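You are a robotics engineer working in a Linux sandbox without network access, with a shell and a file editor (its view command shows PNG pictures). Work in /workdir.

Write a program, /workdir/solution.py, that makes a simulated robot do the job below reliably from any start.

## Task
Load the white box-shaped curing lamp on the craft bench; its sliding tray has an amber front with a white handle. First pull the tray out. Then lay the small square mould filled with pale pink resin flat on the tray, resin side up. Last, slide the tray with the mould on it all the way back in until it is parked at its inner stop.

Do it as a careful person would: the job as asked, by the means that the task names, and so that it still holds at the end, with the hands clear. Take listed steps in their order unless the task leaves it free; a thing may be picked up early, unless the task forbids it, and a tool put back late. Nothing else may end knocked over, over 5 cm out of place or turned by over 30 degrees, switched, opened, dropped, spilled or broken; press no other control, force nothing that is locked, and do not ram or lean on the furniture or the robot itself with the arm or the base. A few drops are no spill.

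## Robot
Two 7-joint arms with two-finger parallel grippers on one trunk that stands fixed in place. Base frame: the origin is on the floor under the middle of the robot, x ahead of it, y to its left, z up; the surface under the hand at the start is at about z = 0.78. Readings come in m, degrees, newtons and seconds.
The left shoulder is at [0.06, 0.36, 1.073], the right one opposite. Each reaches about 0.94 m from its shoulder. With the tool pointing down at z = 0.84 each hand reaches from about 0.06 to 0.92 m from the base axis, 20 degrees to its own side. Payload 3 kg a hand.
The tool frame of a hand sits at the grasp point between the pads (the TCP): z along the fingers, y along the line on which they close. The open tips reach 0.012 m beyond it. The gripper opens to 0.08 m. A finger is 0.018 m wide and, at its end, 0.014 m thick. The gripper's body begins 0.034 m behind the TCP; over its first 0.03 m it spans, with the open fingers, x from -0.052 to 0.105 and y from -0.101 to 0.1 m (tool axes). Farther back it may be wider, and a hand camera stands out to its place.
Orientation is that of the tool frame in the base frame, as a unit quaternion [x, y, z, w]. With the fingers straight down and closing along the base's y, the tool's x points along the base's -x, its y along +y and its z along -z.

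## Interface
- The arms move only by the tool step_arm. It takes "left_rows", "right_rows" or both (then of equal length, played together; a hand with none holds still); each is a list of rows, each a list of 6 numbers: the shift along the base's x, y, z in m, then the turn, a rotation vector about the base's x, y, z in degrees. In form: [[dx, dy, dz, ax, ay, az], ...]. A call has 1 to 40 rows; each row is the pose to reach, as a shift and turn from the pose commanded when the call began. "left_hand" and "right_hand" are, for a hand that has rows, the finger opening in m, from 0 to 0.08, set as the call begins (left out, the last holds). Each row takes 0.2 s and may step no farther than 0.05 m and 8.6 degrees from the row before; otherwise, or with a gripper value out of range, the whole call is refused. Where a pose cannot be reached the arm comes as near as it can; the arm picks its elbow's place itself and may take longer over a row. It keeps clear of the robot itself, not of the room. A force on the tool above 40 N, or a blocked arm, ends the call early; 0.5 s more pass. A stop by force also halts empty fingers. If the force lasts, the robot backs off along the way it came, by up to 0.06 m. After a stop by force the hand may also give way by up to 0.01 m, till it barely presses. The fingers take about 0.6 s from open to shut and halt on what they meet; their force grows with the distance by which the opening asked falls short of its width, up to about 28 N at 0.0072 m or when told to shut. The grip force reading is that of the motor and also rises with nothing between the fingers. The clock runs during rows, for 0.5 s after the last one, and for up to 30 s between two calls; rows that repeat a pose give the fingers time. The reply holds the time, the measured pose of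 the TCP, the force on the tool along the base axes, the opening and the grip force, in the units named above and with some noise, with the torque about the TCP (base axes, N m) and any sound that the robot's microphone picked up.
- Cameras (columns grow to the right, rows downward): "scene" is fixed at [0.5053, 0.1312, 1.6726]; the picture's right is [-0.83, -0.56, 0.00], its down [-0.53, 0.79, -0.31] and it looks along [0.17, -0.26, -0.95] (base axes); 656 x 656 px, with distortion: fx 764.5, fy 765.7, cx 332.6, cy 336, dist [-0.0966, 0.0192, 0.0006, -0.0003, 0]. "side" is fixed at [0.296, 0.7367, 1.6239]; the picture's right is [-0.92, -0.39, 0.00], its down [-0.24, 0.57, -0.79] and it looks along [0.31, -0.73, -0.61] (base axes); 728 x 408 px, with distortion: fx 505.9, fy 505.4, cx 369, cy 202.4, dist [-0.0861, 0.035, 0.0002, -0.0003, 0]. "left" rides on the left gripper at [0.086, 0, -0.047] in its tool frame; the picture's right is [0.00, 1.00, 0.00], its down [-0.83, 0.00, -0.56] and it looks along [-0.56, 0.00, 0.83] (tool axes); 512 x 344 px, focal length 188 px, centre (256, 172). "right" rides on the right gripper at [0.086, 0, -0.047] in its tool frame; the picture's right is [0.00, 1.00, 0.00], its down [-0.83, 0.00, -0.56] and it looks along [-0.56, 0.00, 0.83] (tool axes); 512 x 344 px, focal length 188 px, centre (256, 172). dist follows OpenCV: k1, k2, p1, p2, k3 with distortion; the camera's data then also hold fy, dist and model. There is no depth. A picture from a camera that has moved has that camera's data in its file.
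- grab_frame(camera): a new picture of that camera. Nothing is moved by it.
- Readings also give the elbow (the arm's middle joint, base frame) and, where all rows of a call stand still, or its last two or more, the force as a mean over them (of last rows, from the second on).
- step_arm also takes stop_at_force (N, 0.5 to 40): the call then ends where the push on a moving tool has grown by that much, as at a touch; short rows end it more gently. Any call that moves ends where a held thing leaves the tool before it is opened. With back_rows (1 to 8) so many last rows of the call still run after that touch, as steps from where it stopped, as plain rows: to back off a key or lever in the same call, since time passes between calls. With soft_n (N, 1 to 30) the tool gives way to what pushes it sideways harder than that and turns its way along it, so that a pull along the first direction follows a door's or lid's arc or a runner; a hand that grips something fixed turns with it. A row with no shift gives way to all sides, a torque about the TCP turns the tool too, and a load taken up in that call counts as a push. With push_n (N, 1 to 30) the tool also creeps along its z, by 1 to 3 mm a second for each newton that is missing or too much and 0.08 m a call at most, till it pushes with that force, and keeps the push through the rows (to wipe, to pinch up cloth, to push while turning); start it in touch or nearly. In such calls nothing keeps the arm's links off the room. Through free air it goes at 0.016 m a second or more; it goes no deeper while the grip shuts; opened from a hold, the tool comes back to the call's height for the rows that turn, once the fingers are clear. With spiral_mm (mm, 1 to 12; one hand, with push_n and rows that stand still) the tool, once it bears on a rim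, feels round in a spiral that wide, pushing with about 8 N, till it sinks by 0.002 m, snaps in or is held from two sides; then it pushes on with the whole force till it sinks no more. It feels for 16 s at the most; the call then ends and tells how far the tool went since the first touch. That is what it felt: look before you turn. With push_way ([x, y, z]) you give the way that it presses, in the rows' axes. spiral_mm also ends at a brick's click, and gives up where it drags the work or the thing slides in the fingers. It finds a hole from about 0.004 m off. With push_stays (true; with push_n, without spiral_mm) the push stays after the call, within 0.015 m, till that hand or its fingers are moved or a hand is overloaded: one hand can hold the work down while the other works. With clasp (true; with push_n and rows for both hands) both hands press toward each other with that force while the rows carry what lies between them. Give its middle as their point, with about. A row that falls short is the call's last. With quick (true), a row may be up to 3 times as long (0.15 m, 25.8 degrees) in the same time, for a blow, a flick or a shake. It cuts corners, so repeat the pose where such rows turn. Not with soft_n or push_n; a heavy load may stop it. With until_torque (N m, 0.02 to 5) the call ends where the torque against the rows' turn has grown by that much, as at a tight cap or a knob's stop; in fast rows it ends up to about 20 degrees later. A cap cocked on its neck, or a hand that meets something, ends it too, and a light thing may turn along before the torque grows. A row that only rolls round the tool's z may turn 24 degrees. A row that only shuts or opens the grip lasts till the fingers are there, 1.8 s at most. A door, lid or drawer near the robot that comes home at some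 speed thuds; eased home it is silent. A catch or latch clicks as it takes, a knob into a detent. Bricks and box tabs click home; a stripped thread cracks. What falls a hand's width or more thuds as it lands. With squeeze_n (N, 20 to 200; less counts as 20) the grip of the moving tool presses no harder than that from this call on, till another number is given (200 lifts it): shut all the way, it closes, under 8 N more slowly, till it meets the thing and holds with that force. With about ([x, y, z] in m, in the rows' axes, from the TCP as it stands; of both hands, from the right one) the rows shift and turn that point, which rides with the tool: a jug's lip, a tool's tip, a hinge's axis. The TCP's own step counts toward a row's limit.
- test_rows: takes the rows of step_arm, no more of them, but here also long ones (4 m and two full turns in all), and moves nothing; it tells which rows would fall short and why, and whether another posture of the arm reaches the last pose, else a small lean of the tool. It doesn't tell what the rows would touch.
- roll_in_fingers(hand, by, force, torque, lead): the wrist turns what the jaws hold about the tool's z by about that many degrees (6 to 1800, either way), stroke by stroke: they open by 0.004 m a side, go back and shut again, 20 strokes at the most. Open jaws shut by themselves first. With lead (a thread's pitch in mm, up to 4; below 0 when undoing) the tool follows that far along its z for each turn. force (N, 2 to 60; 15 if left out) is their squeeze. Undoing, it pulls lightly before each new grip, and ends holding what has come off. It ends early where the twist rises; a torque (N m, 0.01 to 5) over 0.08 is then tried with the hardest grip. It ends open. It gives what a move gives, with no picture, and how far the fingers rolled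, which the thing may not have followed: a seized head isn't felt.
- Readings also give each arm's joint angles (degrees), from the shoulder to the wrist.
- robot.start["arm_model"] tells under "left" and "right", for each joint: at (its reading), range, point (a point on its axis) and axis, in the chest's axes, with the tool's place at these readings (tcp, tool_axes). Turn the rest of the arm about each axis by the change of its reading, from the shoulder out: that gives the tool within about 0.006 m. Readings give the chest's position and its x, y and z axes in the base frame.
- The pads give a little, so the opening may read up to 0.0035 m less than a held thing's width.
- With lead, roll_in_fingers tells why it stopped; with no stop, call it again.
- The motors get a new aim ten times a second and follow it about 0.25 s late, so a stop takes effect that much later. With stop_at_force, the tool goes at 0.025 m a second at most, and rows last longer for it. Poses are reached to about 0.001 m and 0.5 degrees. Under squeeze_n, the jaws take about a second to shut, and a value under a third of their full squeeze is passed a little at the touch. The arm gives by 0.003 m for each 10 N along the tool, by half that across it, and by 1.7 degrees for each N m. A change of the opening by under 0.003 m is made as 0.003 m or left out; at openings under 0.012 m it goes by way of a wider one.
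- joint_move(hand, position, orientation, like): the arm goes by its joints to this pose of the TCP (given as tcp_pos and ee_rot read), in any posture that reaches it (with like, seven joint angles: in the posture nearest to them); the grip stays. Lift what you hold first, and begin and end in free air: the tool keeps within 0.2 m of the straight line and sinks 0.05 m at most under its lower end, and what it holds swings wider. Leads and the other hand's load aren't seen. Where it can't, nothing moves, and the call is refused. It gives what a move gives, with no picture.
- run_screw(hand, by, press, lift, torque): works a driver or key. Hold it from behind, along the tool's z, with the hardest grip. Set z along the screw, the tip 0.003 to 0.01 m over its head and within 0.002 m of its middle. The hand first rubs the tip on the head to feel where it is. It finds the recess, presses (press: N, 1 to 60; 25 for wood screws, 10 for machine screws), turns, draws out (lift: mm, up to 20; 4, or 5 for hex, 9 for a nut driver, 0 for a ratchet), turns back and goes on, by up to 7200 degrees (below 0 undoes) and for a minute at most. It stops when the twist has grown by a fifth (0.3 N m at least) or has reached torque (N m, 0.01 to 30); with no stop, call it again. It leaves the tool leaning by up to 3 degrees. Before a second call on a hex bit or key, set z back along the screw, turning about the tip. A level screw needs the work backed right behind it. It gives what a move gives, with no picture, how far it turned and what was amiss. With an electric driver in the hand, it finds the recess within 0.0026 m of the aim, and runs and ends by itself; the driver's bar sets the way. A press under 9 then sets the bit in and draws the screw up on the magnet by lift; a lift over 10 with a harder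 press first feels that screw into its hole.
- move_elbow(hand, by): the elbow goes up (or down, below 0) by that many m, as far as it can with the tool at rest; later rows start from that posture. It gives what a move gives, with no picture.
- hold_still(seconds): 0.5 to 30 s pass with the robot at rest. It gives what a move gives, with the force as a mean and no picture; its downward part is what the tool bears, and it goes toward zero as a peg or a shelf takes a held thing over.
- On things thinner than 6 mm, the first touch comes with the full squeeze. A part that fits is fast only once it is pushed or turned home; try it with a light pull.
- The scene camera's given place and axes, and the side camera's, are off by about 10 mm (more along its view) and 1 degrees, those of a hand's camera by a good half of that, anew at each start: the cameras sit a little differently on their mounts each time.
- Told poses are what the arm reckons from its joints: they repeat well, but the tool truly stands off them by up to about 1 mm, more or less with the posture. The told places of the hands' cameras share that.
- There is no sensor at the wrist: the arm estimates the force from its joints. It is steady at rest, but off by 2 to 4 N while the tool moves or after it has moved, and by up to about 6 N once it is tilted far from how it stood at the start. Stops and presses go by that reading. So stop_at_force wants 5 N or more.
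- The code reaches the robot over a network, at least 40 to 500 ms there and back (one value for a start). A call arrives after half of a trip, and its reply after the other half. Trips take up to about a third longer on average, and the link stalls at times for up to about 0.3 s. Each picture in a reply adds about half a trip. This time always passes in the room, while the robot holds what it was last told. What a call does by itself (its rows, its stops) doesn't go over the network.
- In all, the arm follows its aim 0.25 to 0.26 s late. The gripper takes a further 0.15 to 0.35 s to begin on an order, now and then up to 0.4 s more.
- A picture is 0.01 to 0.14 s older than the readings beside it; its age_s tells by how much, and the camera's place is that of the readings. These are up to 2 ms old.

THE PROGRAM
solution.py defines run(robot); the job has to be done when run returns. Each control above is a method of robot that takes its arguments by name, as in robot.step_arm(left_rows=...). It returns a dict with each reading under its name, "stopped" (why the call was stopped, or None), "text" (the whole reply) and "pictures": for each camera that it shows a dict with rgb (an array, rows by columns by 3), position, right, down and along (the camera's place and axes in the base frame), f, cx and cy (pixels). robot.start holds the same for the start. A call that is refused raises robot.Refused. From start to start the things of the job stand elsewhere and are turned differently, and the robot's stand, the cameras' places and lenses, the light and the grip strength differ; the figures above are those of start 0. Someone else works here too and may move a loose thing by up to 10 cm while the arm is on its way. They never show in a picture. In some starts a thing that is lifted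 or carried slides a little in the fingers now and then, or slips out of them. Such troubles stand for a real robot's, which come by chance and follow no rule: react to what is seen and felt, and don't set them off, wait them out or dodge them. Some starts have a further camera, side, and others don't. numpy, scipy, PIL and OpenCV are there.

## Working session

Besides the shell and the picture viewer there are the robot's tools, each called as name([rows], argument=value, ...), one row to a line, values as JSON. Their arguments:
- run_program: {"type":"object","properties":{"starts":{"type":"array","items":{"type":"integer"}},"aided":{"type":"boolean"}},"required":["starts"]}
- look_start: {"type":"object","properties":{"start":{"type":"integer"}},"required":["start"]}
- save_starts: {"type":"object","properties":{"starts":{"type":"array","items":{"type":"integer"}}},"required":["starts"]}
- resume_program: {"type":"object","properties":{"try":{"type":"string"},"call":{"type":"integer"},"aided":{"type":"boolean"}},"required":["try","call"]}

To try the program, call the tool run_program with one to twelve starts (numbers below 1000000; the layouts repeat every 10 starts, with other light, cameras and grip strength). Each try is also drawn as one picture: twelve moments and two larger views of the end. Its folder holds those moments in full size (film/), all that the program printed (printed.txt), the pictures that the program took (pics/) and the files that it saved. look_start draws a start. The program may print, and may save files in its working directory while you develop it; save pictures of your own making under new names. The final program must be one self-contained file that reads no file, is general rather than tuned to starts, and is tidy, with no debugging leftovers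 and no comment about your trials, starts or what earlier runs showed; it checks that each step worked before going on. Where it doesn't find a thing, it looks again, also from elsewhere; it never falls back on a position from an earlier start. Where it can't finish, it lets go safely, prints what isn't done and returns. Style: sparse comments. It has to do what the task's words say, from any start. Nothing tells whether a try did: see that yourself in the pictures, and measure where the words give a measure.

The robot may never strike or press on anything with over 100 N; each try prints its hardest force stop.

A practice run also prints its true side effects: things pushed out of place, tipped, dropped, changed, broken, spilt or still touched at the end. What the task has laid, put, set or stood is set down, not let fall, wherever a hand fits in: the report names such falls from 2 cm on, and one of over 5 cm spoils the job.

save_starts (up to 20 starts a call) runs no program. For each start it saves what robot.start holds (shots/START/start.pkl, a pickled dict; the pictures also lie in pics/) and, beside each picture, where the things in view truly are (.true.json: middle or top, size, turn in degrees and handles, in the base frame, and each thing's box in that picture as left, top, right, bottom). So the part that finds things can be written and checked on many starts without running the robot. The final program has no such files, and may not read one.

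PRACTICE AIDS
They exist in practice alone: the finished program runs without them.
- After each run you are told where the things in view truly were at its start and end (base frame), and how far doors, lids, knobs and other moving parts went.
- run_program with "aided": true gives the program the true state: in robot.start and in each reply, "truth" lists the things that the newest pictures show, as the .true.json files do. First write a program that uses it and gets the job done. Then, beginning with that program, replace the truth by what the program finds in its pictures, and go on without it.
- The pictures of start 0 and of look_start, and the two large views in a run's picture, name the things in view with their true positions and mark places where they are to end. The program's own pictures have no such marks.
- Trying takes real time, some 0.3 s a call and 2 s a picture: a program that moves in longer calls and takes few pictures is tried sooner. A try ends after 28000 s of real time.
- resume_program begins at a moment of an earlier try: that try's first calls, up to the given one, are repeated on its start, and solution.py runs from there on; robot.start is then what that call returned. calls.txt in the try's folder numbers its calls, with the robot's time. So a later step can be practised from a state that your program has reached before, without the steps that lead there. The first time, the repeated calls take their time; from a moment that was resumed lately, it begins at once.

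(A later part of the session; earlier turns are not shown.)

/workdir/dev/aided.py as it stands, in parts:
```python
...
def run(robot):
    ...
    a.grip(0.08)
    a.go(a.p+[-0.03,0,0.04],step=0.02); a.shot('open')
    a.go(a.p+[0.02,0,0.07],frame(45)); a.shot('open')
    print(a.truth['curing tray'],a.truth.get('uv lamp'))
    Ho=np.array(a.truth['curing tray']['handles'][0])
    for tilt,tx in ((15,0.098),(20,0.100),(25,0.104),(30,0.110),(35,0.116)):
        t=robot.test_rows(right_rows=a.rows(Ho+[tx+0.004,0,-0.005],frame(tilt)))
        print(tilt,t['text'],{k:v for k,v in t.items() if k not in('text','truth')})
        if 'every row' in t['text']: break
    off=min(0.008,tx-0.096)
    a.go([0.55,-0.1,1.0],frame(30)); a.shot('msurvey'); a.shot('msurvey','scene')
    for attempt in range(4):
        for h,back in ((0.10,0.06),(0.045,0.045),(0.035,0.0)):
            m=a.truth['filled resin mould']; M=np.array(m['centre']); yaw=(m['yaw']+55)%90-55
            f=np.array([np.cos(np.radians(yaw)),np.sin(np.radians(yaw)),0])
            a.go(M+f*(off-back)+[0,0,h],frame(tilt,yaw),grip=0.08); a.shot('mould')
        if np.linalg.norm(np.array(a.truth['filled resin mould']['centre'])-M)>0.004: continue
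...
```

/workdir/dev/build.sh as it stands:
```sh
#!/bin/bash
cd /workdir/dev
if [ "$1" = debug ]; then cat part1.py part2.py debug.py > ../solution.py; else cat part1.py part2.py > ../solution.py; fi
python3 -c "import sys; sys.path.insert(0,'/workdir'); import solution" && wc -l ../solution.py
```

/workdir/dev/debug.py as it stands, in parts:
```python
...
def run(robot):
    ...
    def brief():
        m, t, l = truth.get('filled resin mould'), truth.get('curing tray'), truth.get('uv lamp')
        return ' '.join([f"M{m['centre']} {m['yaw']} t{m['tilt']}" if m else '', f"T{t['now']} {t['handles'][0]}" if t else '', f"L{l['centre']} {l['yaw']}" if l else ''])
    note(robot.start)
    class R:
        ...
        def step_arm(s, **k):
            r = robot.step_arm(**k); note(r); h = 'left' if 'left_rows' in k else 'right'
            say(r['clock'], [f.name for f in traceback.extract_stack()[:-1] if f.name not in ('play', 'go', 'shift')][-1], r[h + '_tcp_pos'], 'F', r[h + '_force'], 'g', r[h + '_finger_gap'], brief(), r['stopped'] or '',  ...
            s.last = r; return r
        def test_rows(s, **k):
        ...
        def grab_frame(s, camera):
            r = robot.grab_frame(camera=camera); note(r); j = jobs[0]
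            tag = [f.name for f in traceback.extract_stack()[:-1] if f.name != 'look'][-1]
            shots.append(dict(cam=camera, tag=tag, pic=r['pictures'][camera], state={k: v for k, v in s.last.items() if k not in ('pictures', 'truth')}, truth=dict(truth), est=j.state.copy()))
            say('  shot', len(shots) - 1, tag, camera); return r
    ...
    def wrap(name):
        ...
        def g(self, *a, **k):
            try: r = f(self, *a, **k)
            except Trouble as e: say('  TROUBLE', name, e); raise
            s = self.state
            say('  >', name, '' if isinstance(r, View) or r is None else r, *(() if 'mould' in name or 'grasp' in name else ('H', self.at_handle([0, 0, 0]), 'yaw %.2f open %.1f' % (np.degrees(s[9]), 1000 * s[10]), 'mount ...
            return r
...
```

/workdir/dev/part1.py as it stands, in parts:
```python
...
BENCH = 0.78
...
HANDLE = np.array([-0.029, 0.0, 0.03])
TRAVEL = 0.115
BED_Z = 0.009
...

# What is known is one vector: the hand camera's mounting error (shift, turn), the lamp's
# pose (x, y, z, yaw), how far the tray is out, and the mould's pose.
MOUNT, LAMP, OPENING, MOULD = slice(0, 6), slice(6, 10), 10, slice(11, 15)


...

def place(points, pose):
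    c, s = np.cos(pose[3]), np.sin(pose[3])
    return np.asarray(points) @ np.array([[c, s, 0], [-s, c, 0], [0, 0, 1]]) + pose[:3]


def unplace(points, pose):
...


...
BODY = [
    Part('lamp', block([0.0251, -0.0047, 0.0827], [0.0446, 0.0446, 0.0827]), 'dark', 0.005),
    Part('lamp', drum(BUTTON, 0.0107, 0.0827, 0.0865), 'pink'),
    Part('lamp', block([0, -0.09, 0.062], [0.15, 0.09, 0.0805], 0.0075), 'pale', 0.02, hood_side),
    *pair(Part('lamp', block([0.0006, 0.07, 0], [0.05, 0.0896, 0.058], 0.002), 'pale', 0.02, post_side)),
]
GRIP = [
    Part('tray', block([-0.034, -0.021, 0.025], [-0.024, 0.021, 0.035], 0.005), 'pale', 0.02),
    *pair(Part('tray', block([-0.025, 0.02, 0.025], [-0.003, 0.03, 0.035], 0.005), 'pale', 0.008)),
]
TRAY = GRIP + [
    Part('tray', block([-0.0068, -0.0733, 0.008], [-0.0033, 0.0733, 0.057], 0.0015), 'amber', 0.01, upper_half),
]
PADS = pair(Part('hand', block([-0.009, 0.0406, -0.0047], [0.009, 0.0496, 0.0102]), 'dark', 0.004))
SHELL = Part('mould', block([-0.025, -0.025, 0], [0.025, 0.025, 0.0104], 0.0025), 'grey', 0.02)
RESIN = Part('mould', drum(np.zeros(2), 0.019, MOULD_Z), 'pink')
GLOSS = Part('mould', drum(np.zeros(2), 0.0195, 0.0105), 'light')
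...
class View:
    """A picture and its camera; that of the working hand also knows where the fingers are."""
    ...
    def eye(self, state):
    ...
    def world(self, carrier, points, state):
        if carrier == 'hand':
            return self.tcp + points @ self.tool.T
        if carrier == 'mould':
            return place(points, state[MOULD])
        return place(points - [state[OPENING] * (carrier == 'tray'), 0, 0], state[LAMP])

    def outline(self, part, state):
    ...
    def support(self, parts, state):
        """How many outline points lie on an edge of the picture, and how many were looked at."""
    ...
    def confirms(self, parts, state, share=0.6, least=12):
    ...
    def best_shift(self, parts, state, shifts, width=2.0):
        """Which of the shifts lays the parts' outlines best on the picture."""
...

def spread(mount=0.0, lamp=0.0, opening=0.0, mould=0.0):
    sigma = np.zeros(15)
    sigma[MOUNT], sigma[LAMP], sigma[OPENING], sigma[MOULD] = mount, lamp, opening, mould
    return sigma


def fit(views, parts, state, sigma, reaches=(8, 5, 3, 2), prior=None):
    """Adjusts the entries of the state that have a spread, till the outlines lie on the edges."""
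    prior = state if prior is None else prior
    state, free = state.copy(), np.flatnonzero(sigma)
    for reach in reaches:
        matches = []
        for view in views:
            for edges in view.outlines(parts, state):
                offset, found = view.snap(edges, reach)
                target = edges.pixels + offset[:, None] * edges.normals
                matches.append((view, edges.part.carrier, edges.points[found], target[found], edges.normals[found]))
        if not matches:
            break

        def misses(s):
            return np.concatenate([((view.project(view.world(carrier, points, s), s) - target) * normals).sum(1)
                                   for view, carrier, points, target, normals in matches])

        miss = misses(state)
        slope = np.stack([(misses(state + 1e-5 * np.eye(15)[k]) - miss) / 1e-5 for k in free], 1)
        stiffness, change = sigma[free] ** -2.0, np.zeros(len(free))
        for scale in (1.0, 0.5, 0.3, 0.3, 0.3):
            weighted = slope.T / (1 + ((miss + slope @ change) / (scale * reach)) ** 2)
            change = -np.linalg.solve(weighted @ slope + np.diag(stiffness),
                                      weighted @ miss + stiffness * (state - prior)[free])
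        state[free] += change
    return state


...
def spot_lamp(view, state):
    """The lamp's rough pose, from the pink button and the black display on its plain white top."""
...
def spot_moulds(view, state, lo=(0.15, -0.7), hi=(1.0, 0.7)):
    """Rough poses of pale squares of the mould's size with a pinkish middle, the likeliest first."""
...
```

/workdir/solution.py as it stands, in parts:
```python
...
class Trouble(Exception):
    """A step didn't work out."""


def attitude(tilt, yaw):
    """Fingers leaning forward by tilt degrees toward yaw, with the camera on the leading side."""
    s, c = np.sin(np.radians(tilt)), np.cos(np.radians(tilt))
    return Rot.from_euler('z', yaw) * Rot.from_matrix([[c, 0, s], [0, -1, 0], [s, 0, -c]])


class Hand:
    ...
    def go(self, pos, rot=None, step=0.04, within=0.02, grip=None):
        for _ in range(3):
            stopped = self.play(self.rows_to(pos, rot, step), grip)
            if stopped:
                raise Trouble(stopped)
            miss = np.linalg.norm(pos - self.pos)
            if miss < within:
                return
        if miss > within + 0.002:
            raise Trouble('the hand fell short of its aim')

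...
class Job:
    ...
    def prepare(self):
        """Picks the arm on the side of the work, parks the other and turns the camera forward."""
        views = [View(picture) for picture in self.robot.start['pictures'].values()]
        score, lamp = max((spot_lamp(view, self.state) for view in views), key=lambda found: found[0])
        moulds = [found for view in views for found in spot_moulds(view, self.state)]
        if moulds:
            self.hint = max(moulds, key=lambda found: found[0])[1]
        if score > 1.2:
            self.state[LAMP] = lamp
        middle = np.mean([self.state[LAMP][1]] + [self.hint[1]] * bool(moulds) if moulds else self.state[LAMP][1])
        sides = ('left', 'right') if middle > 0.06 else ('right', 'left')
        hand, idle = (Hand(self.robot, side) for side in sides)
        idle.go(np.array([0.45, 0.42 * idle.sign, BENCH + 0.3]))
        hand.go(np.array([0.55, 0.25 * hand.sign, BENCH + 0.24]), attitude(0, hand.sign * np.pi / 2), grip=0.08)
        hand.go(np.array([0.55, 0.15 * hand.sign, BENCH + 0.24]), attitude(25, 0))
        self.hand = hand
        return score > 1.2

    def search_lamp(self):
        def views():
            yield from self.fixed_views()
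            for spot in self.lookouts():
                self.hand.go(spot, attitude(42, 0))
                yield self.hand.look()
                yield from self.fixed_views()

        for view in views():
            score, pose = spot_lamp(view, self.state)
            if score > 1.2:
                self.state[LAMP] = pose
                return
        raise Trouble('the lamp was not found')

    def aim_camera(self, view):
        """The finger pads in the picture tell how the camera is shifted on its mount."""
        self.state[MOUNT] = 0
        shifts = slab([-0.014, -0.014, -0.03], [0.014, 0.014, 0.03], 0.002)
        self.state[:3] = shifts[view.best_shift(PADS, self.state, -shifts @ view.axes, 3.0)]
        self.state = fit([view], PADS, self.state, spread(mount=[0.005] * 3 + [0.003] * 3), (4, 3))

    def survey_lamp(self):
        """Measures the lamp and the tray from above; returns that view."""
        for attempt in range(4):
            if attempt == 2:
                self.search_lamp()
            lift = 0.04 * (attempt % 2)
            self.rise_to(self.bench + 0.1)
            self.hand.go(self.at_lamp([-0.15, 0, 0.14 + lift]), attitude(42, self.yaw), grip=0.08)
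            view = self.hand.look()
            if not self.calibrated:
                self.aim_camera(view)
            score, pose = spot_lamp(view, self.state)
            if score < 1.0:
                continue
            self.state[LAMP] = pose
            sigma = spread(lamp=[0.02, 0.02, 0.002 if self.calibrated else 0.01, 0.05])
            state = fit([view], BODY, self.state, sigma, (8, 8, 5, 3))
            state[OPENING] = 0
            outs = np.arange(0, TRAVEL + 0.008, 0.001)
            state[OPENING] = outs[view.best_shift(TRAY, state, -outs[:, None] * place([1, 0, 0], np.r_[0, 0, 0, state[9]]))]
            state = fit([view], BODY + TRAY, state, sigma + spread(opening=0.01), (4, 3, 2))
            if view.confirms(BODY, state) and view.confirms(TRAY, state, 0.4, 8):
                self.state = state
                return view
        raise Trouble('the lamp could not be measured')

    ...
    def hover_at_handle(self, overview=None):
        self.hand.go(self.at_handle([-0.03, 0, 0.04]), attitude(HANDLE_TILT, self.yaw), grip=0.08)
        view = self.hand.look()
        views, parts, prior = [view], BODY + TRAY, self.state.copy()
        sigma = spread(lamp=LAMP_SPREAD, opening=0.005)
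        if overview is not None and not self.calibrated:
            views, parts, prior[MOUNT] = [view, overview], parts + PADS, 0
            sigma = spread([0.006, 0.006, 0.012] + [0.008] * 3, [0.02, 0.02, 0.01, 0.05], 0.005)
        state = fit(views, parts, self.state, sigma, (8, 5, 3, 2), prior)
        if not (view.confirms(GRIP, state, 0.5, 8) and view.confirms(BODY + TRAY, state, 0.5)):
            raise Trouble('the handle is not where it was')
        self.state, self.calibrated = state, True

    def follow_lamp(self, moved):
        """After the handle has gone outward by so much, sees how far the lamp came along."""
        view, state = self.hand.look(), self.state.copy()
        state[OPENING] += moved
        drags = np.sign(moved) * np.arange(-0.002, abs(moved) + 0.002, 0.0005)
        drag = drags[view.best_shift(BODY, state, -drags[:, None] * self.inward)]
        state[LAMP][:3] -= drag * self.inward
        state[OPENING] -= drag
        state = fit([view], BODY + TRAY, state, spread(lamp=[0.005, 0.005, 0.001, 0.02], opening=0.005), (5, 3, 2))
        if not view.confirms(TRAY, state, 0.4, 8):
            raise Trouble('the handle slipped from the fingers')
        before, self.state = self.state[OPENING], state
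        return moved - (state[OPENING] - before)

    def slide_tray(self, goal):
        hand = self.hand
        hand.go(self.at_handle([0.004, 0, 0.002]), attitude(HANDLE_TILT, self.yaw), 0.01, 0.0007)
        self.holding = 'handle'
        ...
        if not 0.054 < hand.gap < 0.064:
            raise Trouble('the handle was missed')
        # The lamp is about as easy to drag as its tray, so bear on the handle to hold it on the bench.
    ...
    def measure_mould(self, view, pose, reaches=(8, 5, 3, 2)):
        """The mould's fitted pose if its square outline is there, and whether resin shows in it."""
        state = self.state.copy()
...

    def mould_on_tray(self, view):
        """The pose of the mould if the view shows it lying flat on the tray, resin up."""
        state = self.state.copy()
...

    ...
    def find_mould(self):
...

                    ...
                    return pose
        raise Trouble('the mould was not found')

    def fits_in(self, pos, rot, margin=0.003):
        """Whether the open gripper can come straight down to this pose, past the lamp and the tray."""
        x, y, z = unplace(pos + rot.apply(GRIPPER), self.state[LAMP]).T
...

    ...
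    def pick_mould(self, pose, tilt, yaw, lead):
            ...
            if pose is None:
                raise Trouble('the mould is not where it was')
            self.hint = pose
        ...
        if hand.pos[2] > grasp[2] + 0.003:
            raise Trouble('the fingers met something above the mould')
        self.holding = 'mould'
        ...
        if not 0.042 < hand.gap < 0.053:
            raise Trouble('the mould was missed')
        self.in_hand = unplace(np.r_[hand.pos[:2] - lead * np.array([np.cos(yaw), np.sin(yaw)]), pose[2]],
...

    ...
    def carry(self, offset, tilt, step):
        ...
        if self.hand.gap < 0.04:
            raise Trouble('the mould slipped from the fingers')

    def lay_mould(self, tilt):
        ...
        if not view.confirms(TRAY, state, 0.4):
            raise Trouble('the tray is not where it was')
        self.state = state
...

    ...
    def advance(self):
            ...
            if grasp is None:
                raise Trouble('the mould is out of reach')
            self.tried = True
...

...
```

View /tmp/a.png

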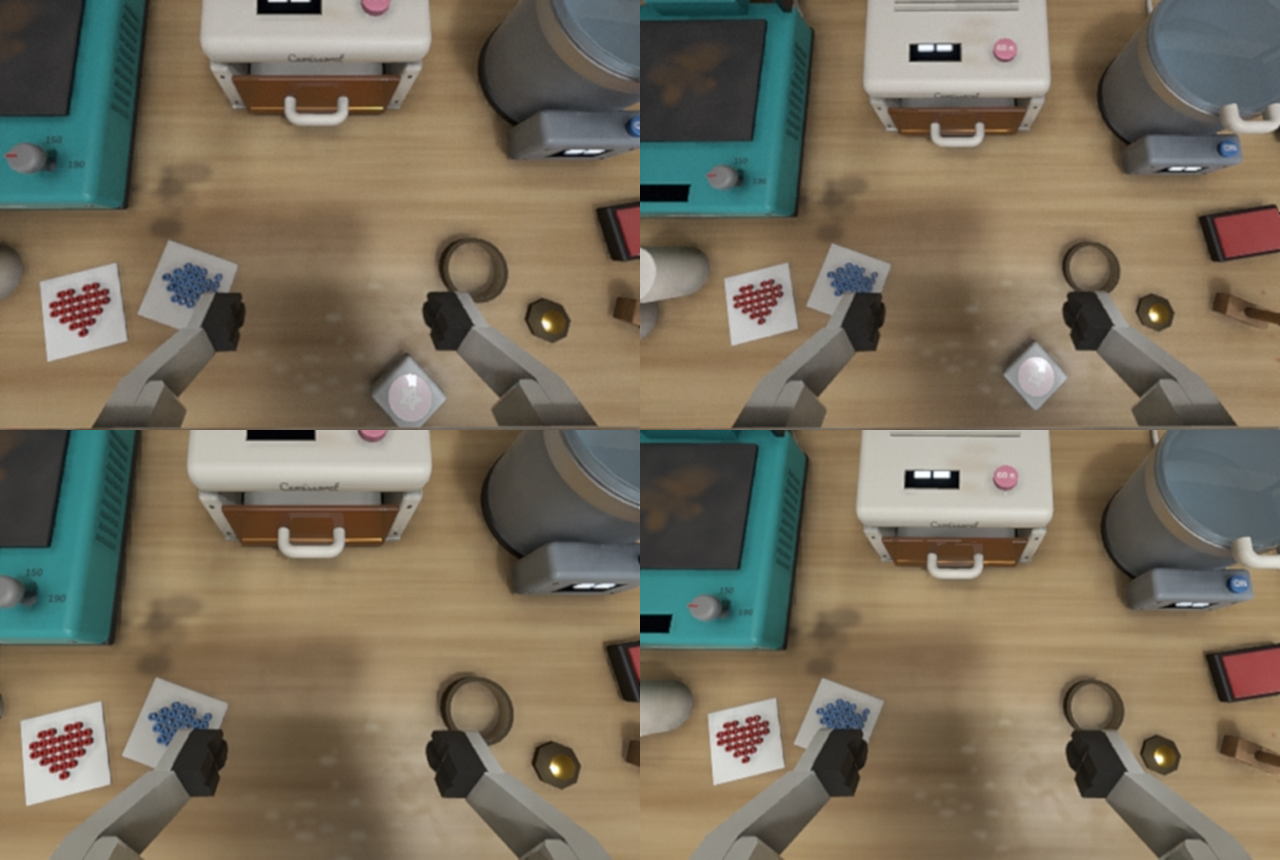

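```bash
cd /workdir/dev; cp part1.py part1_v1.py; cp part2.py part2_v1.py
python3 - <<'E'
s=open('part1.py').read()
def rep(a,b):
    global s
    assert s.count(a)==1,a
    s=s.replace(a,b)
rep("""# What is known is one vector: the hand camera's mounting error (shift, turn), the lamp's
# pose (x, y, z, yaw), how far the tray is out, and the mould's pose.
MOUNT, LAMP, OPENING, MOULD = slice(0, 6), slice(6, 10), 10, slice(11, 15)
""","""# What is known is one vector: the hand camera's mounting error (shift, turn), the lamp's pose
# (x, y, z, yaw), how far the tray is out, the mould's pose, and the lamp's forward lean.
MOUNT, LAMP, OPENING, MOULD, LEAN = slice(0, 6), slice(6, 10), 10, slice(11, 15), 15
STATE_SIZE = 16
""")
rep("""        return place(points - [state[OPENING] * (carrier == 'tray'), 0, 0], state[LAMP])
""","""        points = points - [state[OPENING] * (carrier == 'tray'), 0, 0]
        return place(points + state[LEAN] * points[..., ::-1] * [-1, 0, 1], state[LAMP])
""")
rep("""def spread(mount=0.0, lamp=0.0, opening=0.0, mould=0.0):
    sigma = np.zeros(15)
    sigma[MOUNT], sigma[LAMP], sigma[OPENING], sigma[MOULD] = mount, lamp, opening, mould
""","""def spread(mount=0.0, lamp=0.0, opening=0.0, mould=0.0, lean=0.0):
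    sigma = np.zeros(STATE_SIZE)
    sigma[MOUNT], sigma[LAMP], sigma[OPENING], sigma[MOULD], sigma[LEAN] = mount, lamp, opening, mould, lean
""")
rep("""        slope = np.stack([(misses(state + 1e-5 * np.eye(15)[k]) - miss) / 1e-5 for k in free], 1)
""","""        slope = np.stack([(misses(state + nudge) - miss) / 1e-5 for nudge in 1e-5 * np.eye(STATE_SIZE)[free]], 1)
""")
rep("""def place(points, pose):
""","""def heading(yaw):
    return np.array([np.cos(yaw), np.sin(yaw), 0.0])


def place(points, pose):
""")
open('part1.py','w').write(s)
E
cat > part2.py <<'E'


class Trouble(Exception):
    """A step didn't work out."""


def attitude(tilt, yaw):
    """Fingers leaning forward by tilt degrees toward yaw, with the camera on the leading side."""
    s, c = np.sin(np.radians(tilt)), np.cos(np.radians(tilt))
    return Rot.from_euler('z', yaw) * Rot.from_matrix([[c, 0, s], [0, -1, 0], [s, 0, -c]])


def nearest_side(square_yaw, yaw):
    return yaw + (square_yaw - yaw + np.pi / 4) % (np.pi / 2) - np.pi / 4


class Hand:
    def __init__(self, robot, side):
        self.robot, self.side = robot, side
        self.sign = 1 if side == 'left' else -1
        self.note(robot.start)

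    def note(self, reply):
        self.pos = np.array(reply[self.side + '_tcp_pos'], float)
        self.rot = Rot.from_quat(reply[self.side + '_ee_rot'])
        self.gap = reply[self.side + '_finger_gap']

    def play(self, rows, grip=None, **options):
        """Runs the rows; returns why they were stopped, if they were."""
        options[self.side + '_rows'] = np.asarray(rows, float).tolist()
        if grip is not None:
            options[self.side + '_hand'] = grip
        reply = self.robot.step_arm(**options)
        self.note(reply)
        return reply['stopped']

    def move(self, rows, grip=None):
        stopped = self.play(rows, grip)
        if stopped:
            raise Trouble(stopped)

    @staticmethod
    def rows(shift, turn=(0, 0, 0), step=0.04):
        count = int(np.clip(np.ceil(max(np.linalg.norm(shift) / step, np.linalg.norm(turn) / 7)), 1, 40))
        return np.outer(np.arange(1, count + 1) / count, np.r_[shift, turn])

    def rows_to(self, pos, rot=None, step=0.04):
        turn = np.zeros(3) if rot is None else (rot * self.rot.inv()).as_rotvec(degrees=True)
        return self.rows(pos - self.pos, turn, step)

    def shift(self, by, step=0.02):
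        self.move(self.rows(by, step=step))

    def rise_to(self, z, step=0.02):
        if self.pos[2] < z - 0.003:
            self.shift([0, 0, z - self.pos[2]], step)

    def lower_to(self, pos):
        self.play(self.rows_to(pos, step=0.002), stop_at_force=6)

    def go(self, pos, rot=None, step=0.04, within=0.02, grip=None):
        for _ in range(3):
            self.move(self.rows_to(pos, rot, step), grip)
            miss = np.linalg.norm(pos - self.pos)
            if miss < within:
                return
        if miss > within + 0.002:
            raise Trouble('the hand fell short of its aim')

    def trace(self, points, rot, step):
        rows = self.rows_to(points[0], rot, step)
        for leg in np.diff(points, axis=0):
            rows = np.r_[rows, rows[-1] + self.rows(leg, step=step)]
        self.move(rows)

    def reaches(self, pos, rot):
        reply = self.robot.test_rows(**{self.side + '_rows': self.rows_to(pos, rot).tolist()})
        return 'every row' in reply['text']

    def grip(self, opening, **options):
        self.play(np.zeros((5, 6)), opening, **options)

    def look(self):
        return View(self.robot.grab_frame(camera=self.side)['pictures'][self.side], self)


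def slab(lo, hi, spacing=0.006):
    axes = [np.linspace(a, b, int((b - a) / spacing) + 2) if b > a else [a] for a, b in zip(lo, hi)]
    return np.stack(np.meshgrid(*axes), -1).reshape(-1, 3)


# The low parts of the open gripper in tool axes: fingers, palm, motor box, camera.
GRIPPER = np.concatenate([
    slab([-0.009, 0.034, -0.034], [0.009, 0.054, 0.012]), slab([-0.009, -0.054, -0.034], [0.009, -0.034, 0.012]),
    slab([-0.03, -0.1, -0.034], [0.03, 0.1, -0.034]), slab([-0.052, -0.05, -0.082], [-0.03, 0.05, -0.045]),
    slab([0.075, -0.03, -0.049], [0.091, 0.03, -0.049]),
])

# Tilts at which the hand fits between the tray's front and the lamp, each with the
# distance from the handle to the TCP that it needs.
SEATS = {20: 0.101, 25: 0.105, 30: 0.111, 35: 0.117}
MOULD_SEAT = 0.096
HANDLE_TILT = 40
LOW, HIGH = 0.02, 0.071
MOST_DRAG = 0.03
STEPS = ('pull the tray out', 'lay the mould on the tray', 'slide the tray back in')

Grasp = namedtuple('Grasp', 'tilt yaw lead')


def grasp_point(pose, grasp):
    """Where the TCP holds the mould with the fingertips just clear of what it lies on."""
    tilt = np.radians(grasp.tilt)
    return pose[:3] + grasp.lead * heading(grasp.yaw) + [0, 0, 0.012 * np.cos(tilt) + 0.009 * np.sin(tilt) + 0.002]


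def bearing(opening):
    """How deep to bear on the handle, and by how many degrees to tip it up.

    The lamp slides about as easily as its tray, so the hand presses it onto the bench:
    the less the farther out the tray is, or the lamp would lean over.
    """
    return np.array([min(0.007, 0.00043 / (0.025 + opening)), np.interp(opening, [0.03, 0.09], [0, 5])])


class Job:
    def __init__(self, robot):
        self.robot = robot
        self.hands = {side: Hand(robot, side) for side in ('left', 'right')}
        self.hand = None
        self.state = np.zeros(STATE_SIZE)
        self.state[LAMP] = [0, 0, BENCH, 0]
        self.spotted = self.calibrated = False
        self.hint = None
        self.holding = None
        self.in_hand = None
        self.blocked = False
        self.extra_press = self.dragged = 0.0
        self.lifted = self.laid = self.parked = False
        self.slack = 0.0012

    @property
    def yaw(self):
        return self.state[LAMP][3]

    @property
    def bench(self):
        return self.state[LAMP][2]

    @property
    def opening(self):
        return self.state[OPENING]

    @property
    def inward(self):
        return heading(self.yaw)

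    def at_lamp(self, offset):
        return place(offset, self.state[LAMP])

    def at_tray(self, offset):
        """A point given in lamp axes from the bench under the handle."""
        return self.at_lamp(np.add(offset, [HANDLE[0] - self.opening, 0, 0]))

    def from_tray(self, point):
        return unplace(point, self.state[LAMP]) - [HANDLE[0] - self.opening, 0, 0]

    def fixed_views(self):
        for name in ('scene', 'side'):
            if name in self.robot.start['pictures']:
                yield View(self.robot.grab_frame(camera=name)['pictures'][name])

    def lookouts(self):
        for x in (0.6, 0.42):
            for y in (0.08, 0.33, -0.17):
                yield np.array([x, y * self.hand.sign, self.bench + 0.25])

    def prepare(self):
        """Picks the arm on the side of the work, parks the other and turns the camera forward."""
        views = [View(picture) for picture in self.robot.start['pictures'].values()]
        score, lamp = max((spot_lamp(view, self.state) for view in views), key=lambda found: found[0])
        if score > 1.2:
            self.state[LAMP], self.spotted = lamp, True
        middle = self.state[LAMP][1]
        moulds = [found for view in views for found in spot_moulds(view, self.state)]
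        if moulds:
            self.hint = max(moulds, key=lambda found: found[0])[1]
            middle = (middle + self.hint[1]) / 2
        hand, idle = (self.hands[side] for side in (('left', 'right') if middle > 0.06 else ('right', 'left')))
        idle.go(np.array([0.45, 0.42 * idle.sign, BENCH + 0.3]))
        hand.go(np.array([0.55, 0.25 * hand.sign, BENCH + 0.24]), attitude(0, hand.sign * np.pi / 2), grip=0.08)
        hand.go(np.array([0.55, 0.15 * hand.sign, BENCH + 0.24]), attitude(25, 0))
        self.hand = hand

    def search_lamp(self):
        def views():
            yield from self.fixed_views()
            for spot in self.lookouts():
                if self.hand.reaches(spot, attitude(42, 0)):
                    self.hand.go(spot, attitude(42, 0))
                    yield self.hand.look()
                    yield from self.fixed_views()

        for view in views():
            score, pose = spot_lamp(view, self.state)
            if score > 1.2:
                self.state[LAMP], self.spotted = pose, True
                return
        raise Trouble('the lamp was not found')

    def aim_camera(self, view):
        """The finger pads in the picture tell how the camera is shifted on its mount."""
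        self.state[MOUNT] = 0
        shifts = slab([-0.014, -0.014, -0.03], [0.014, 0.014, 0.03], 0.002)
        self.state[:3] = shifts[view.best_shift(PADS, self.state, -shifts @ view.axes, 3.0)]
        self.state = fit([view], PADS, self.state, spread(mount=[0.005] * 3 + [0.003] * 3), (4, 3))

    def survey_lamp(self):
        """Measures the lamp and the tray from above; returns that view."""
        self.hand.rise_to(self.bench + 0.1)
        for height in (0.16, 0.21) * 2:
            if not self.spotted:
                self.search_lamp()
            self.hand.go(self.at_lamp([-0.145, 0, height]), attitude(42, self.yaw), grip=0.08)
            view = self.hand.look()
            if not self.calibrated:
                self.aim_camera(view)
            score, pose = spot_lamp(view, self.state)
            if score < 1.0:
                self.spotted = height < 0.2
                continue
            self.state[LAMP] = pose
            sigma = spread(lamp=[0.02, 0.02, 0 if self.calibrated else 0.01, 0.05])
            state = fit([view], BODY, self.state, sigma, (8, 8, 5, 3))
            state[OPENING] = 0
            outs = np.arange(0, TRAVEL + 0.008, 0.001)
            state[OPENING] = outs[view.best_shift(TRAY, state, -outs[:, None] * heading(state[LAMP][3]))]
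            state = fit([view], BODY + TRAY, state, sigma + spread(opening=0.01), (4, 3, 2))
            if view.confirms(BODY, state) and view.confirms(TRAY, state, 0.4, 8):
                self.state = state
                return view
        self.calibrated = False
        raise Trouble('the lamp could not be measured')

    def hover_at_handle(self, overview):
        """Measures lamp and tray from close by; at first, with the overview, the camera's mount too."""
        self.hand.go(self.at_tray([-0.03, 0, 0.07]), attitude(HANDLE_TILT, self.yaw), grip=0.08)
        view, prior = self.hand.look(), self.state.copy()
        if self.calibrated:
            views, parts, sigma = [view], BODY + TRAY, spread(lamp=[0.02, 0.02, 0, 0.05], opening=0.005)
        else:
            views, parts, prior[MOUNT] = [view, overview], BODY + TRAY + PADS, 0
            sigma = spread([0.006, 0.006, 0.012] + [0.008] * 3, [0.02, 0.02, 0.01, 0.05], 0.005)
        state = fit(views, parts, self.state, sigma, prior=prior)
        self.calibrated = view.confirms(GRIP, state, 0.5, 8) and view.confirms(BODY + TRAY, state, 0.5)
        if not self.calibrated:
            raise Trouble('the handle is not where it was')
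        self.state = state
        return view

    def follow_lamp(self, moved, lean):
        """After the handle has gone outward by so much: how far the lamp came along, and its lean."""
        view, state = self.hand.look(), self.state.copy()
        state[OPENING] += moved
        state[LEAN] = lean
        drags = np.sign(moved) * np.arange(-0.002, abs(moved) + 0.002, 0.0005)
        drag = drags[view.best_shift(BODY, state, -drags[:, None] * self.inward)]
        state[LAMP][:3] -= drag * self.inward
        state[OPENING] -= drag
        sigma = spread(lamp=[0.005, 0.005, 0, 0.02], opening=0.005, lean=0.02)
        state = fit([view], BODY + TRAY, state, sigma, (5, 3, 2))
        if not view.confirms(TRAY, state, 0.4, 8):
            raise Trouble('the handle slipped from the fingers')
        drag, lean = (self.state - state)[LAMP][:3] @ self.inward, state[LEAN]
        state[LEAN] = 0
        self.state = state
        self.dragged += drag
        return drag, lean

    def slide_tray(self, goal):
        hand, way = self.hand, np.sign(goal - self.opening)
        if way * self.dragged > MOST_DRAG:
            raise Trouble('the lamp moves with its tray')
        hand.go(self.at_tray([0.004, 0, HANDLE[2] + 0.004]), attitude(HANDLE_TILT, self.yaw), 0.01, 0.0007)
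        self.holding = 'handle'
        hand.grip(0.0, squeeze_n=200)
        if not 0.054 < hand.gap < 0.064:
            raise Trouble('the handle was missed')
        borne, lean, longest = np.zeros(2), 0.0, 0.015

        def stroke(length, step):
            wanted = bearing(self.opening + length) + [self.extra_press, 0]
            depth, tip = wanted[0] - borne[0], max(wanted[1] - borne[1], 0)
            hand.move(hand.rows(-length * self.inward - [0, 0, depth], tip * heading(self.yaw + np.pi / 2), step))
            borne[:] += depth, tip
            if hand.gap < 0.05:
                raise Trouble('the handle slipped from the fingers')

        stroke(0.0, 0.001)
        for _ in range(18):
            left = way * (goal - self.opening)
            if left < 0.001 or way * self.dragged > MOST_DRAG:
                break
            last = left < 0.008
            length, start = left + 0.0005 if last else min(longest, left - 0.004), hand.pos
            stroke(way * length, 0.001 if last else 0.003)
            drag, lean = self.follow_lamp((start - hand.pos) @ self.inward, lean)
            if way * drag > max(0.002, 0.25 * length):
                if left < 0.004:
                    break
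                self.extra_press, longest = min(self.extra_press + 0.001, 0.004), 0.008
                stroke(0.0, 0.001)
        if goal == 0 and self.opening < 0.004:
            # Going on past the stop makes sure of it, and takes a dragged lamp back to its place.
            stroke(-0.0015, 0.0005)
            if self.dragged > 0.008:
                hand.shift(self.dragged * self.inward, 0.002)
                self.state[LAMP][:3] += self.dragged * self.inward
                self.dragged = 0.0
        hand.shift([0, 0, max(borne[0] - 0.001, 0)], 0.001)
        self.let_go()

    def let_go(self):
        held, self.holding, self.in_hand = self.holding, None, None
        if held == 'handle':
            self.hand.grip(0.08)
            self.hand.shift([0, 0, 0.04] - 0.03 * self.inward)
        elif held == 'mould':
            self.hand.grip(0.068)
            self.hand.shift([0, 0, 0.06], 0.015)

    def on_tray(self, pose):
        x, y, _ = self.from_tray(pose[:3])
        return 0.03 < x < 0.16 and abs(y) < 0.068

    def clears_housing(self, pose):
        x, y, _ = self.from_tray(place(SHELL.points, pose)).T
        return x.max() < 0.15 and abs(y).max() < 0.064

    def measure_mould(self, view, pose, reaches=(8, 5, 3, 2)):
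        """The mould's fitted pose if its square outline is there, and whether resin shows in it."""
        state = self.state.copy()
        state[MOULD] = pose
        shell = [SHELL._replace(channel='light') if self.on_tray(pose) else SHELL]
        state = fit([view], shell + [RESIN, GLOSS], state, spread(mould=[0.02, 0.02, 0, 0.3]), reaches)
        if not view.confirms(shell, state, 0.55):
            return None, False
        return state[MOULD], view.confirms([RESIN], state, 0.5, 8) or view.confirms([GLOSS], state, 0.6, 8)

    def mould_on_tray(self, view):
        """The pose of the mould if the view shows it lying flat on the tray, resin up."""
        state = self.state.copy()
        state[MOULD] = np.r_[self.at_tray([0.09, 0, BED_Z]), self.yaw]
        shifts = place(slab([-0.045, -0.066, 0], [0.045, 0.066, 0], 0.0015), [0, 0, 0, self.yaw])
        state[MOULD][:3] += shifts[view.best_shift([RESIN], state, shifts)]
        state = fit([view], [RESIN], state, spread(mould=[0.01, 0.01, 0, 0]), (3, 2))
        shell, options = [SHELL._replace(channel='light')], []
        for turn in np.radians(np.arange(-45, 45, 5)):
            state[MOULD][3] = self.yaw + turn
            options.append((view.support(shell, state)[0], state[MOULD].copy()))
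        pose, resin = self.measure_mould(view, max(options, key=lambda option: option[0])[1], (3, 2))
        return pose if resin else None

    def check_tray(self, overview):
        pose = self.mould_on_tray(self.hover_at_handle(overview))
        if pose is None:
            pose = self.mould_on_tray(overview)
        for offset, tilt in (([-0.03, 0.02, 0.1], 38), ([0.03, 0, 0.11], 32)):
            if pose is None:
                self.hand.go(self.at_tray(offset), attitude(tilt, self.yaw))
                pose = self.mould_on_tray(self.hand.look())
        return pose

    def find_mould(self):
        def spots():
            if self.hint is not None:
                yield np.r_[self.hint[:2] - 0.05 * self.inward[:2], self.bench + 0.17]
            for view in self.fixed_views():
                for _, pose in spot_moulds(view, self.state)[:1]:
                    yield np.r_[pose[:2] - 0.03 * self.inward[:2], self.bench + 0.21]
            yield from self.lookouts()

        rot = attitude(28, self.yaw)
        self.hand.rise_to(self.bench + 0.13)
        for spot in spots():
            if not self.hand.reaches(spot, rot):
                continue
            self.hand.go(spot, rot, grip=0.08)
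            view = self.hand.look()
            for score, rough in spot_moulds(view, self.state, spot[:2] - 0.3, spot[:2] + 0.3)[:3]:
                pose, resin = self.measure_mould(view, rough, (4, 3, 2))
                if score > 0.7 and resin:
                    self.hint = pose
                    return pose
        raise Trouble('the mould was not found')

    def fits_in(self, pos, rot, margin=0.003):
        """Whether the open gripper can come straight down to this pose, past the lamp and the tray."""
        x, y, z = unplace(pos + rot.apply(GRIPPER), self.state[LAMP]).T
        out = self.opening
        for near, far, half, top in ((0, 0.15, 0.09, 0.087), (-0.007 - out, -0.003 - out, 0.074, 0.057),
                                     (-0.034 - out, -0.006 - out, 0.03, 0.035), (-out, 0, 0.068, 0.007)):
            if ((x > near - margin) & (x < far + margin) & (abs(y) < half + margin) & (z < top + margin)).any():
                return False
        return True

    def plan_grasp(self, pose):
        """A grasp that is in reach, keeps off the lamp and also suits the tray."""
        hand, favoured = self.hand, self.yaw + 0.15 * self.hand.sign
        yaws = nearest_side(pose[3], self.yaw) + np.radians([-90, 0, 90])
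        yaws = sorted(yaws, key=lambda yaw: abs(yaw - favoured))[:2]
        for yaw in yaws[::-1] if self.blocked else yaws:
            for tilt, seat in SEATS.items():
                grasp = Grasp(tilt, yaw, min(0.008, seat - MOULD_SEAT))
                point, rot = grasp_point(pose, grasp), attitude(tilt, yaw)
                seated = self.at_lamp([HANDLE[0] - TRAVEL + seat + 0.004, 0, 0.025])
                if (self.fits_in(point, rot) and hand.reaches(seated, attitude(tilt, self.yaw))
                        and hand.reaches(point, rot)):
                    return grasp
        return None

    def pick_mould(self, pose, grasp):
        hand = self.hand
        for back, height in ((0.05, 0.07), (0.0, 0.03), (0.0, 0.03), (0.0, 0.03)):
            point, rot = grasp_point(pose, grasp), attitude(grasp.tilt, grasp.yaw)
            if not self.fits_in(point, rot, 0.001):
                raise Trouble('the mould lies too close to the tray')
            if back and self.on_tray(pose):
                back, height = 0.01, 0.08
            hand.go(point - back * heading(grasp.yaw) + [0, 0, height], rot, grip=0.08)
            before, (pose, _) = pose, self.measure_mould(hand.look(), pose)
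            if pose is None:
                raise Trouble('the mould is not where it was')
            self.hint, grasp = pose, grasp._replace(yaw=nearest_side(pose[3], grasp.yaw))
            if not back and np.linalg.norm(pose[:2] - before[:2]) < 0.003:
                break
        point = grasp_point(pose, grasp)
        hand.go(point + [0, 0, 0.014], attitude(grasp.tilt, grasp.yaw), 0.005, grip=0.068)
        hand.lower_to(point)
        if hand.pos[2] > point[2] + 0.003:
            self.blocked = not self.blocked
            raise Trouble('the fingers met something above the mould')
        self.holding = 'mould'
        hand.grip(0.0, squeeze_n=20)
        if not 0.042 < hand.gap < 0.053:
            raise Trouble('the mould was missed')
        self.lifted, self.in_hand = True, np.array([-grasp.lead, 0, pose[2] - hand.pos[2]])
        in_front = self.from_tray(hand.pos)[0] < -0.05
        hand.rise_to(self.bench + (LOW if in_front else HIGH) - self.in_hand[2], 0.007 if in_front else 0.015)

    def carry(self, tilt, *offsets):
        """Takes the mould, level, along places given from the bench under the handle."""
        self.hand.trace(self.at_tray(np.array(offsets) - self.in_hand), attitude(tilt, self.yaw), 0.02)
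        if self.hand.gap < 0.04:
            raise Trouble('the mould slipped from the fingers')

    def lay_mould(self, tilt):
        hand, seat, way = self.hand, SEATS[tilt] + self.in_hand[0], []
        if hand.pos[2] < self.bench + HIGH:
            self.carry(tilt, [-0.06, 0, LOW])
            view = hand.look()
            state = fit([view], TRAY, self.state, spread(lamp=[0.01, 0.01, 0, 0.01]))
            if not view.confirms(TRAY, state, 0.4):
                raise Trouble('the tray is not where it was')
            self.state, way = state, [[-0.04, 0, HIGH]]
        self.carry(tilt, *way, [seat, 0, HIGH], [seat, 0, BED_Z + 0.013])
        hand.lower_to(self.at_tray([seat, 0, BED_Z - 0.001] - self.in_hand))
        self.hint = np.r_[hand.pos, 0]
        self.let_go()

    def clear_mould(self, overview):
        """Moves a mould that the open tray keeps the hand from out into the open."""
        self.hover_at_handle(overview)
        self.slide_tray(0.01)
        pose = self.find_mould()
        grasp = self.plan_grasp(pose)
        if grasp is None:
            raise Trouble('the mould is out of reach')
        self.pick_mould(pose, grasp)
        self.carry(grasp.tilt, [self.opening - TRAVEL - 0.08, 0, self.hand.pos[2] + self.in_hand[2] - self.bench])
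        self.put_down()

    def put_down(self):
        """Lets go, after lowering a mould that is still held onto what lies under it."""
        hand = self.hand
        if self.in_hand is not None and hand.gap > 0.04:
            ahead = self.from_tray(hand.pos)[0]
            if ahead > -0.05 and hand.pos[2] > self.bench + HIGH:
                hand.shift((-0.07 - ahead) * self.inward)
            hand.lower_to(np.r_[hand.pos[:2], self.bench - 0.001 - self.in_hand[2]])
        if self.holding == 'mould':
            self.hint = np.r_[hand.pos, 0]
        self.let_go()

    def advance(self):
        """Looks at how things stand and does the next step that is open."""
        if self.hand is None:
            self.prepare()
        overview, pose = self.survey_lamp(), None
        if self.lifted and self.opening > TRAVEL - 0.03:
            pose = self.check_tray(overview)
            self.laid = pose is not None and self.clears_housing(pose)
        if self.laid:
            self.hover_at_handle(overview)
            if self.opening > self.slack:
                self.slide_tray(0.0)
                self.hover_at_handle(overview)
            self.parked = self.opening < self.slack
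            self.slack = min(self.slack + 0.0005, 0.003)
        elif self.opening < TRAVEL - 0.006 or not self.calibrated:
            self.hover_at_handle(overview)
            if self.opening < TRAVEL - 0.004:
                self.slide_tray(TRAVEL - 0.001)
        else:
            self.hand.rise_to(self.bench + 0.11)
            pose = self.find_mould() if pose is None else pose
            grasp = self.plan_grasp(pose)
            if grasp is not None:
                self.pick_mould(pose, grasp)
                self.lay_mould(grasp.tilt)
            elif self.on_tray(pose) or np.linalg.norm(self.from_tray(pose[:3]) - [0.06, 0, 0]) > 0.2:
                raise Trouble('the mould is out of reach')
            else:
                self.clear_mould(overview)

    def withdraw(self):
        if self.hand is not None:
            self.hand.grip(0.08)
            self.hand.rise_to(self.bench + 0.12)
            self.hand.shift([0, 0, 0.08] - 0.12 * self.inward, 0.04)

    def attempt(self, action):
        try:
            action()
        except (Trouble, self.robot.Refused) as trouble:
            print('Setback:', trouble)
            return False
        return True

    def steps_left(self):
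        return STEPS[3 if self.parked else 2 if self.laid else int(self.opening > TRAVEL - 0.006):]


def run(robot):
    job = Job(robot)
    for _ in range(16):
        if not job.attempt(job.advance):
            job.attempt(job.put_down)
        if job.parked:
            break
    job.attempt(job.withdraw)
    left = job.steps_left()
    print('Not done: ' + '; '.join(left) + '.' if left else 'Done.')
E
sed -i "s/self.at_handle(\[0, 0, 0\])/self.at_tray([0, 0, 0.03])/; s/('play', 'go', 'shift')/('play', 'go', 'shift', 'move', 'trace')/; s/L{l\['centre'\]} {l\['yaw'\]}/L{l['centre']} {l['yaw']} t{l['tilt']}/" debug.py
./build.sh debug
```

```text
980 ../solution.py
```

run_program(starts=[28,29], aided=true)

```text
start 28: the program ran to its end; ended at 144 s after 110 calls; force stops 0; side effects: none; picture: runs/010_start28/film.png
truly, at the start (base frame, m): curing tray middle [0.944, -0.05, 0.797], slid to 0.0 (shut 0.0, open 0.115); filled resin mould middle [0.554, -0.043, 0.785], turned -21.0 degrees; heart bead board middle [0.702, 0.175, 0.783], turned -76.0 degrees; label roll middle [0.738, 0.268, 0.805], turned -90.0 degrees; label roll middle [0.688, 0.32, 0.805], turned -90.0 degrees; fish bead board middle [0.722, 0.075, 0.783], turned -109.0 degrees; heat press heat dial middle [0.832, 0.176, 0.838], turned to 0.0 degrees (shut 0.0, open 180.0); spent label roll middle [0.698, 0.388, 0.805], turned -90.0 degrees; heat press switch middle [0.824, 0.315, 0.83], turned to -0.0 degrees (shut 0.0, open 20.0); brooch middle [0.692, -0.27, 0.785], turned -90.0 degrees; rubber stamp middle [0.695, -0.36, 0.812], turned -112.0 degrees; bangle middle [0.74, -0.2, 0.786], turned -90.0 degrees; pin back middle [0.71, 0.475, 0.786],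 turned -90.0 degrees; heat press middle [0.933, 0.24, 0.821], turned -90.0 degrees; ink pad middle [0.78, -0.38, 0.787], turned -81.0 degrees; ultrasonic cleaner start button middle [0.864, -0.328, 0.828], slid to -0.0 (shut 0.0, open 0.002)
truly, at the end (base frame, m): curing tray middle [0.95, -0.052, 0.797], slid to -0.0 (shut 0.0, open 0.115); filled resin mould middle [0.986, -0.053, 0.794], turned -2.0 degrees; fish bead board middle [0.722, 0.075, 0.783], turned -109.0 degrees; bangle middle [0.74, -0.2, 0.786], turned -90.0 degrees; uv lamp start button middle [0.95, -0.097, 0.865], slid to -0.0 (shut 0.0, open 0.002); heat press heat dial middle [0.832, 0.176, 0.838], turned to 0.0 degrees (shut 0.0, open 180.0); heart bead board middle [0.702, 0.175, 0.783], turned -76.0 degrees; brooch middle [0.692, -0.27, 0.785], turned -90.0 degrees; uv lamp middle [0.991, -0.053, 0.822], turned -91.0 degrees; ultrasonic cleaner start button middle [0.864, -0.328, 0.828], slid to -0.0 (shut 0.0, open 0.002); ultrasonic cleaner lid middle [0.944, -0.3, 0.869], turned to -0.0 degrees (shut 0.0, open 100.0); label roll middle [0.738, 0.268, 0.805], turned -90.0 degrees; rubber stamp middle [0.695, -0.36, 0.812], turned -112.0 degrees; ultrasonic cleaner middle [0.94, -0.3, 0.823], turned -90.0 degrees; spent label roll middle [0.698, 0.388, 0.805], turned -90.0 degrees; label roll middle [0.688, 0.32, 0.805], turned -90.0 degrees
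truly, parts that move: curing tray slides from 0 (shut) to 115 (open) mm: 0 at the start, 0 to 114.1 on the way, -0 at the end; heat press heat dial turns from 0 (shut) to 180 (open) degrees: 0 at the start, 0 to 0 on the way, 0 at the end; heat press switch turns from 0 (shut) to 20 (open) degrees: -0 at the start, -0 to -0 on the way, -0 at the end; ultrasonic cleaner start button slides from 0 (shut) to 2 (open) mm: -0 at the start, -0 to -0 on the way, -0 at the end; press lever turns from 0 (shut) to 32 (open) degrees: -0 at the start, -0 to -0 on the way, -0 at the end; ultrasonic cleaner lid turns from 0 (shut) to 100 (open) degrees: -0 at the start, -0 to -0 on the way, -0 at the end; uv lamp start button slides from 0 (shut) to 2 (open) mm: -0 at the start, -0 to -0 on the way, -0 at the end
Setback: the mould is not where it was
Done.

start 29: the program ran to its end; ended at 109 s after 90 calls; force stops 0; side effects: none; picture: runs/010_start29/film.png
truly, at the start (base frame, m): curing tray middle [0.894, 0.0, 0.797], slid to 0.0 (shut 0.0, open 0.115); filled resin mould middle [0.545, -0.102, 0.785], turned 113.0 degrees; rubber stamp middle [0.645, -0.31, 0.812], turned -112.0 degrees; brooch middle [0.642, -0.22, 0.785], turned -90.0 degrees; ink pad middle [0.73, -0.33, 0.787], turned -81.0 degrees; ultrasonic cleaner start button middle [0.814, -0.278, 0.828], slid to -0.0 (shut 0.0, open 0.002); bangle middle [0.69, -0.15, 0.786], turned -90.0 degrees; order card middle [0.69, -0.45, 0.78], turned -90.0 degrees; ultrasonic cleaner lid middle [0.894, -0.25, 0.869], turned to -0.0 degrees (shut 0.0, open 100.0); heart bead board middle [0.652, 0.225, 0.783], turned -76.0 degrees; label roll middle [0.688, 0.318, 0.805], turned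 -90.0 degrees; label roll middle [0.638, 0.37, 0.805], turned -90.0 degrees; heat press heat dial middle [0.782, 0.226, 0.838], turned to 0.0 degrees (shut 0.0, open 180.0); ultrasonic cleaner middle [0.89, -0.25, 0.823], turned -90.0 degrees; fish bead board middle [0.672, 0.125, 0.783], turned -109.0 degrees; calculator clear key middle [0.639, -0.567, 0.798], slid to -0.0 (shut 0.0, open 0.002)
truly, at the end (base frame, m): curing tray middle [0.892, -0.001, 0.797], slid to 0.0 (shut 0.0, open 0.115); filled resin mould middle [0.926, -0.002, 0.794], turned 89.0 degrees; fish bead board middle [0.672, 0.125, 0.783], turned -109.0 degrees; bangle middle [0.69, -0.15, 0.786], turned -90.0 degrees; uv lamp start button middle [0.892, -0.046, 0.865], slid to -0.0 (shut 0.0, open 0.002); heat press heat dial middle [0.782, 0.226, 0.838], turned to 0.0 degrees (shut 0.0, open 180.0); brooch middle [0.642, -0.22, 0.785], turned -90.0 degrees; heart bead board middle [0.652, 0.225, 0.783], turned -76.0 degrees; uv lamp middle [0.933, -0.001, 0.822], turned -91.0 degrees; label roll middle [0.638, 0.37, 0.805], turned -90.0 degrees; spent label roll middle [0.648, 0.438, 0.805], turned -90.0 degrees; ultrasonic cleaner start button middle [0.814, -0.278, 0.828], slid to -0.0 (shut 0.0, open 0.002); ultrasonic cleaner lid middle [0.894, -0.25, 0.869], turned to -0.0 degrees (shut 0.0, open 100.0); rubber stamp middle [0.645, -0.31, 0.812], turned -112.0 degrees; label roll middle [0.688, 0.318, 0.805], turned -90.0 degrees; ultrasonic cleaner middle [0.89, -0.25, 0.823], turned -90.0 degrees
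truly, parts that move: curing tray slides from 0 (shut) to 115 (open) mm: 0 at the start, 0 to 112.3 on the way, 0 at the end; ultrasonic cleaner start button slides from 0 (shut) to 2 (open) mm: -0 at the start, -0 to -0 on the way, -0 at the end; ultrasonic cleaner lid turns from 0 (shut) to 100 (open) degrees: -0 at the start, -0 to -0 on the way, -0 at the end; heat press heat dial turns from 0 (shut) to 180 (open) degrees: 0 at the start, 0 to 0 on the way, 0 at the end; calculator clear key slides from 0 (shut) to 2 (open) mm: -0 at the start, -0 to -0 on the way, -0 at the end; calculator one key slides from 0 (shut) to 2 (open) mm: -0 at the start, -0 to -0 on the way, -0 at the end; calculator four key slides from 0 (shut) to 2 (open) mm: -0 at the start, -0 to -0 on the way, -0 at the end; calculator seven key slides from 0 (shut) to 2 (open) mm: -0 at the start, -0 to -0 on the way, -0 at the end
Done.
```

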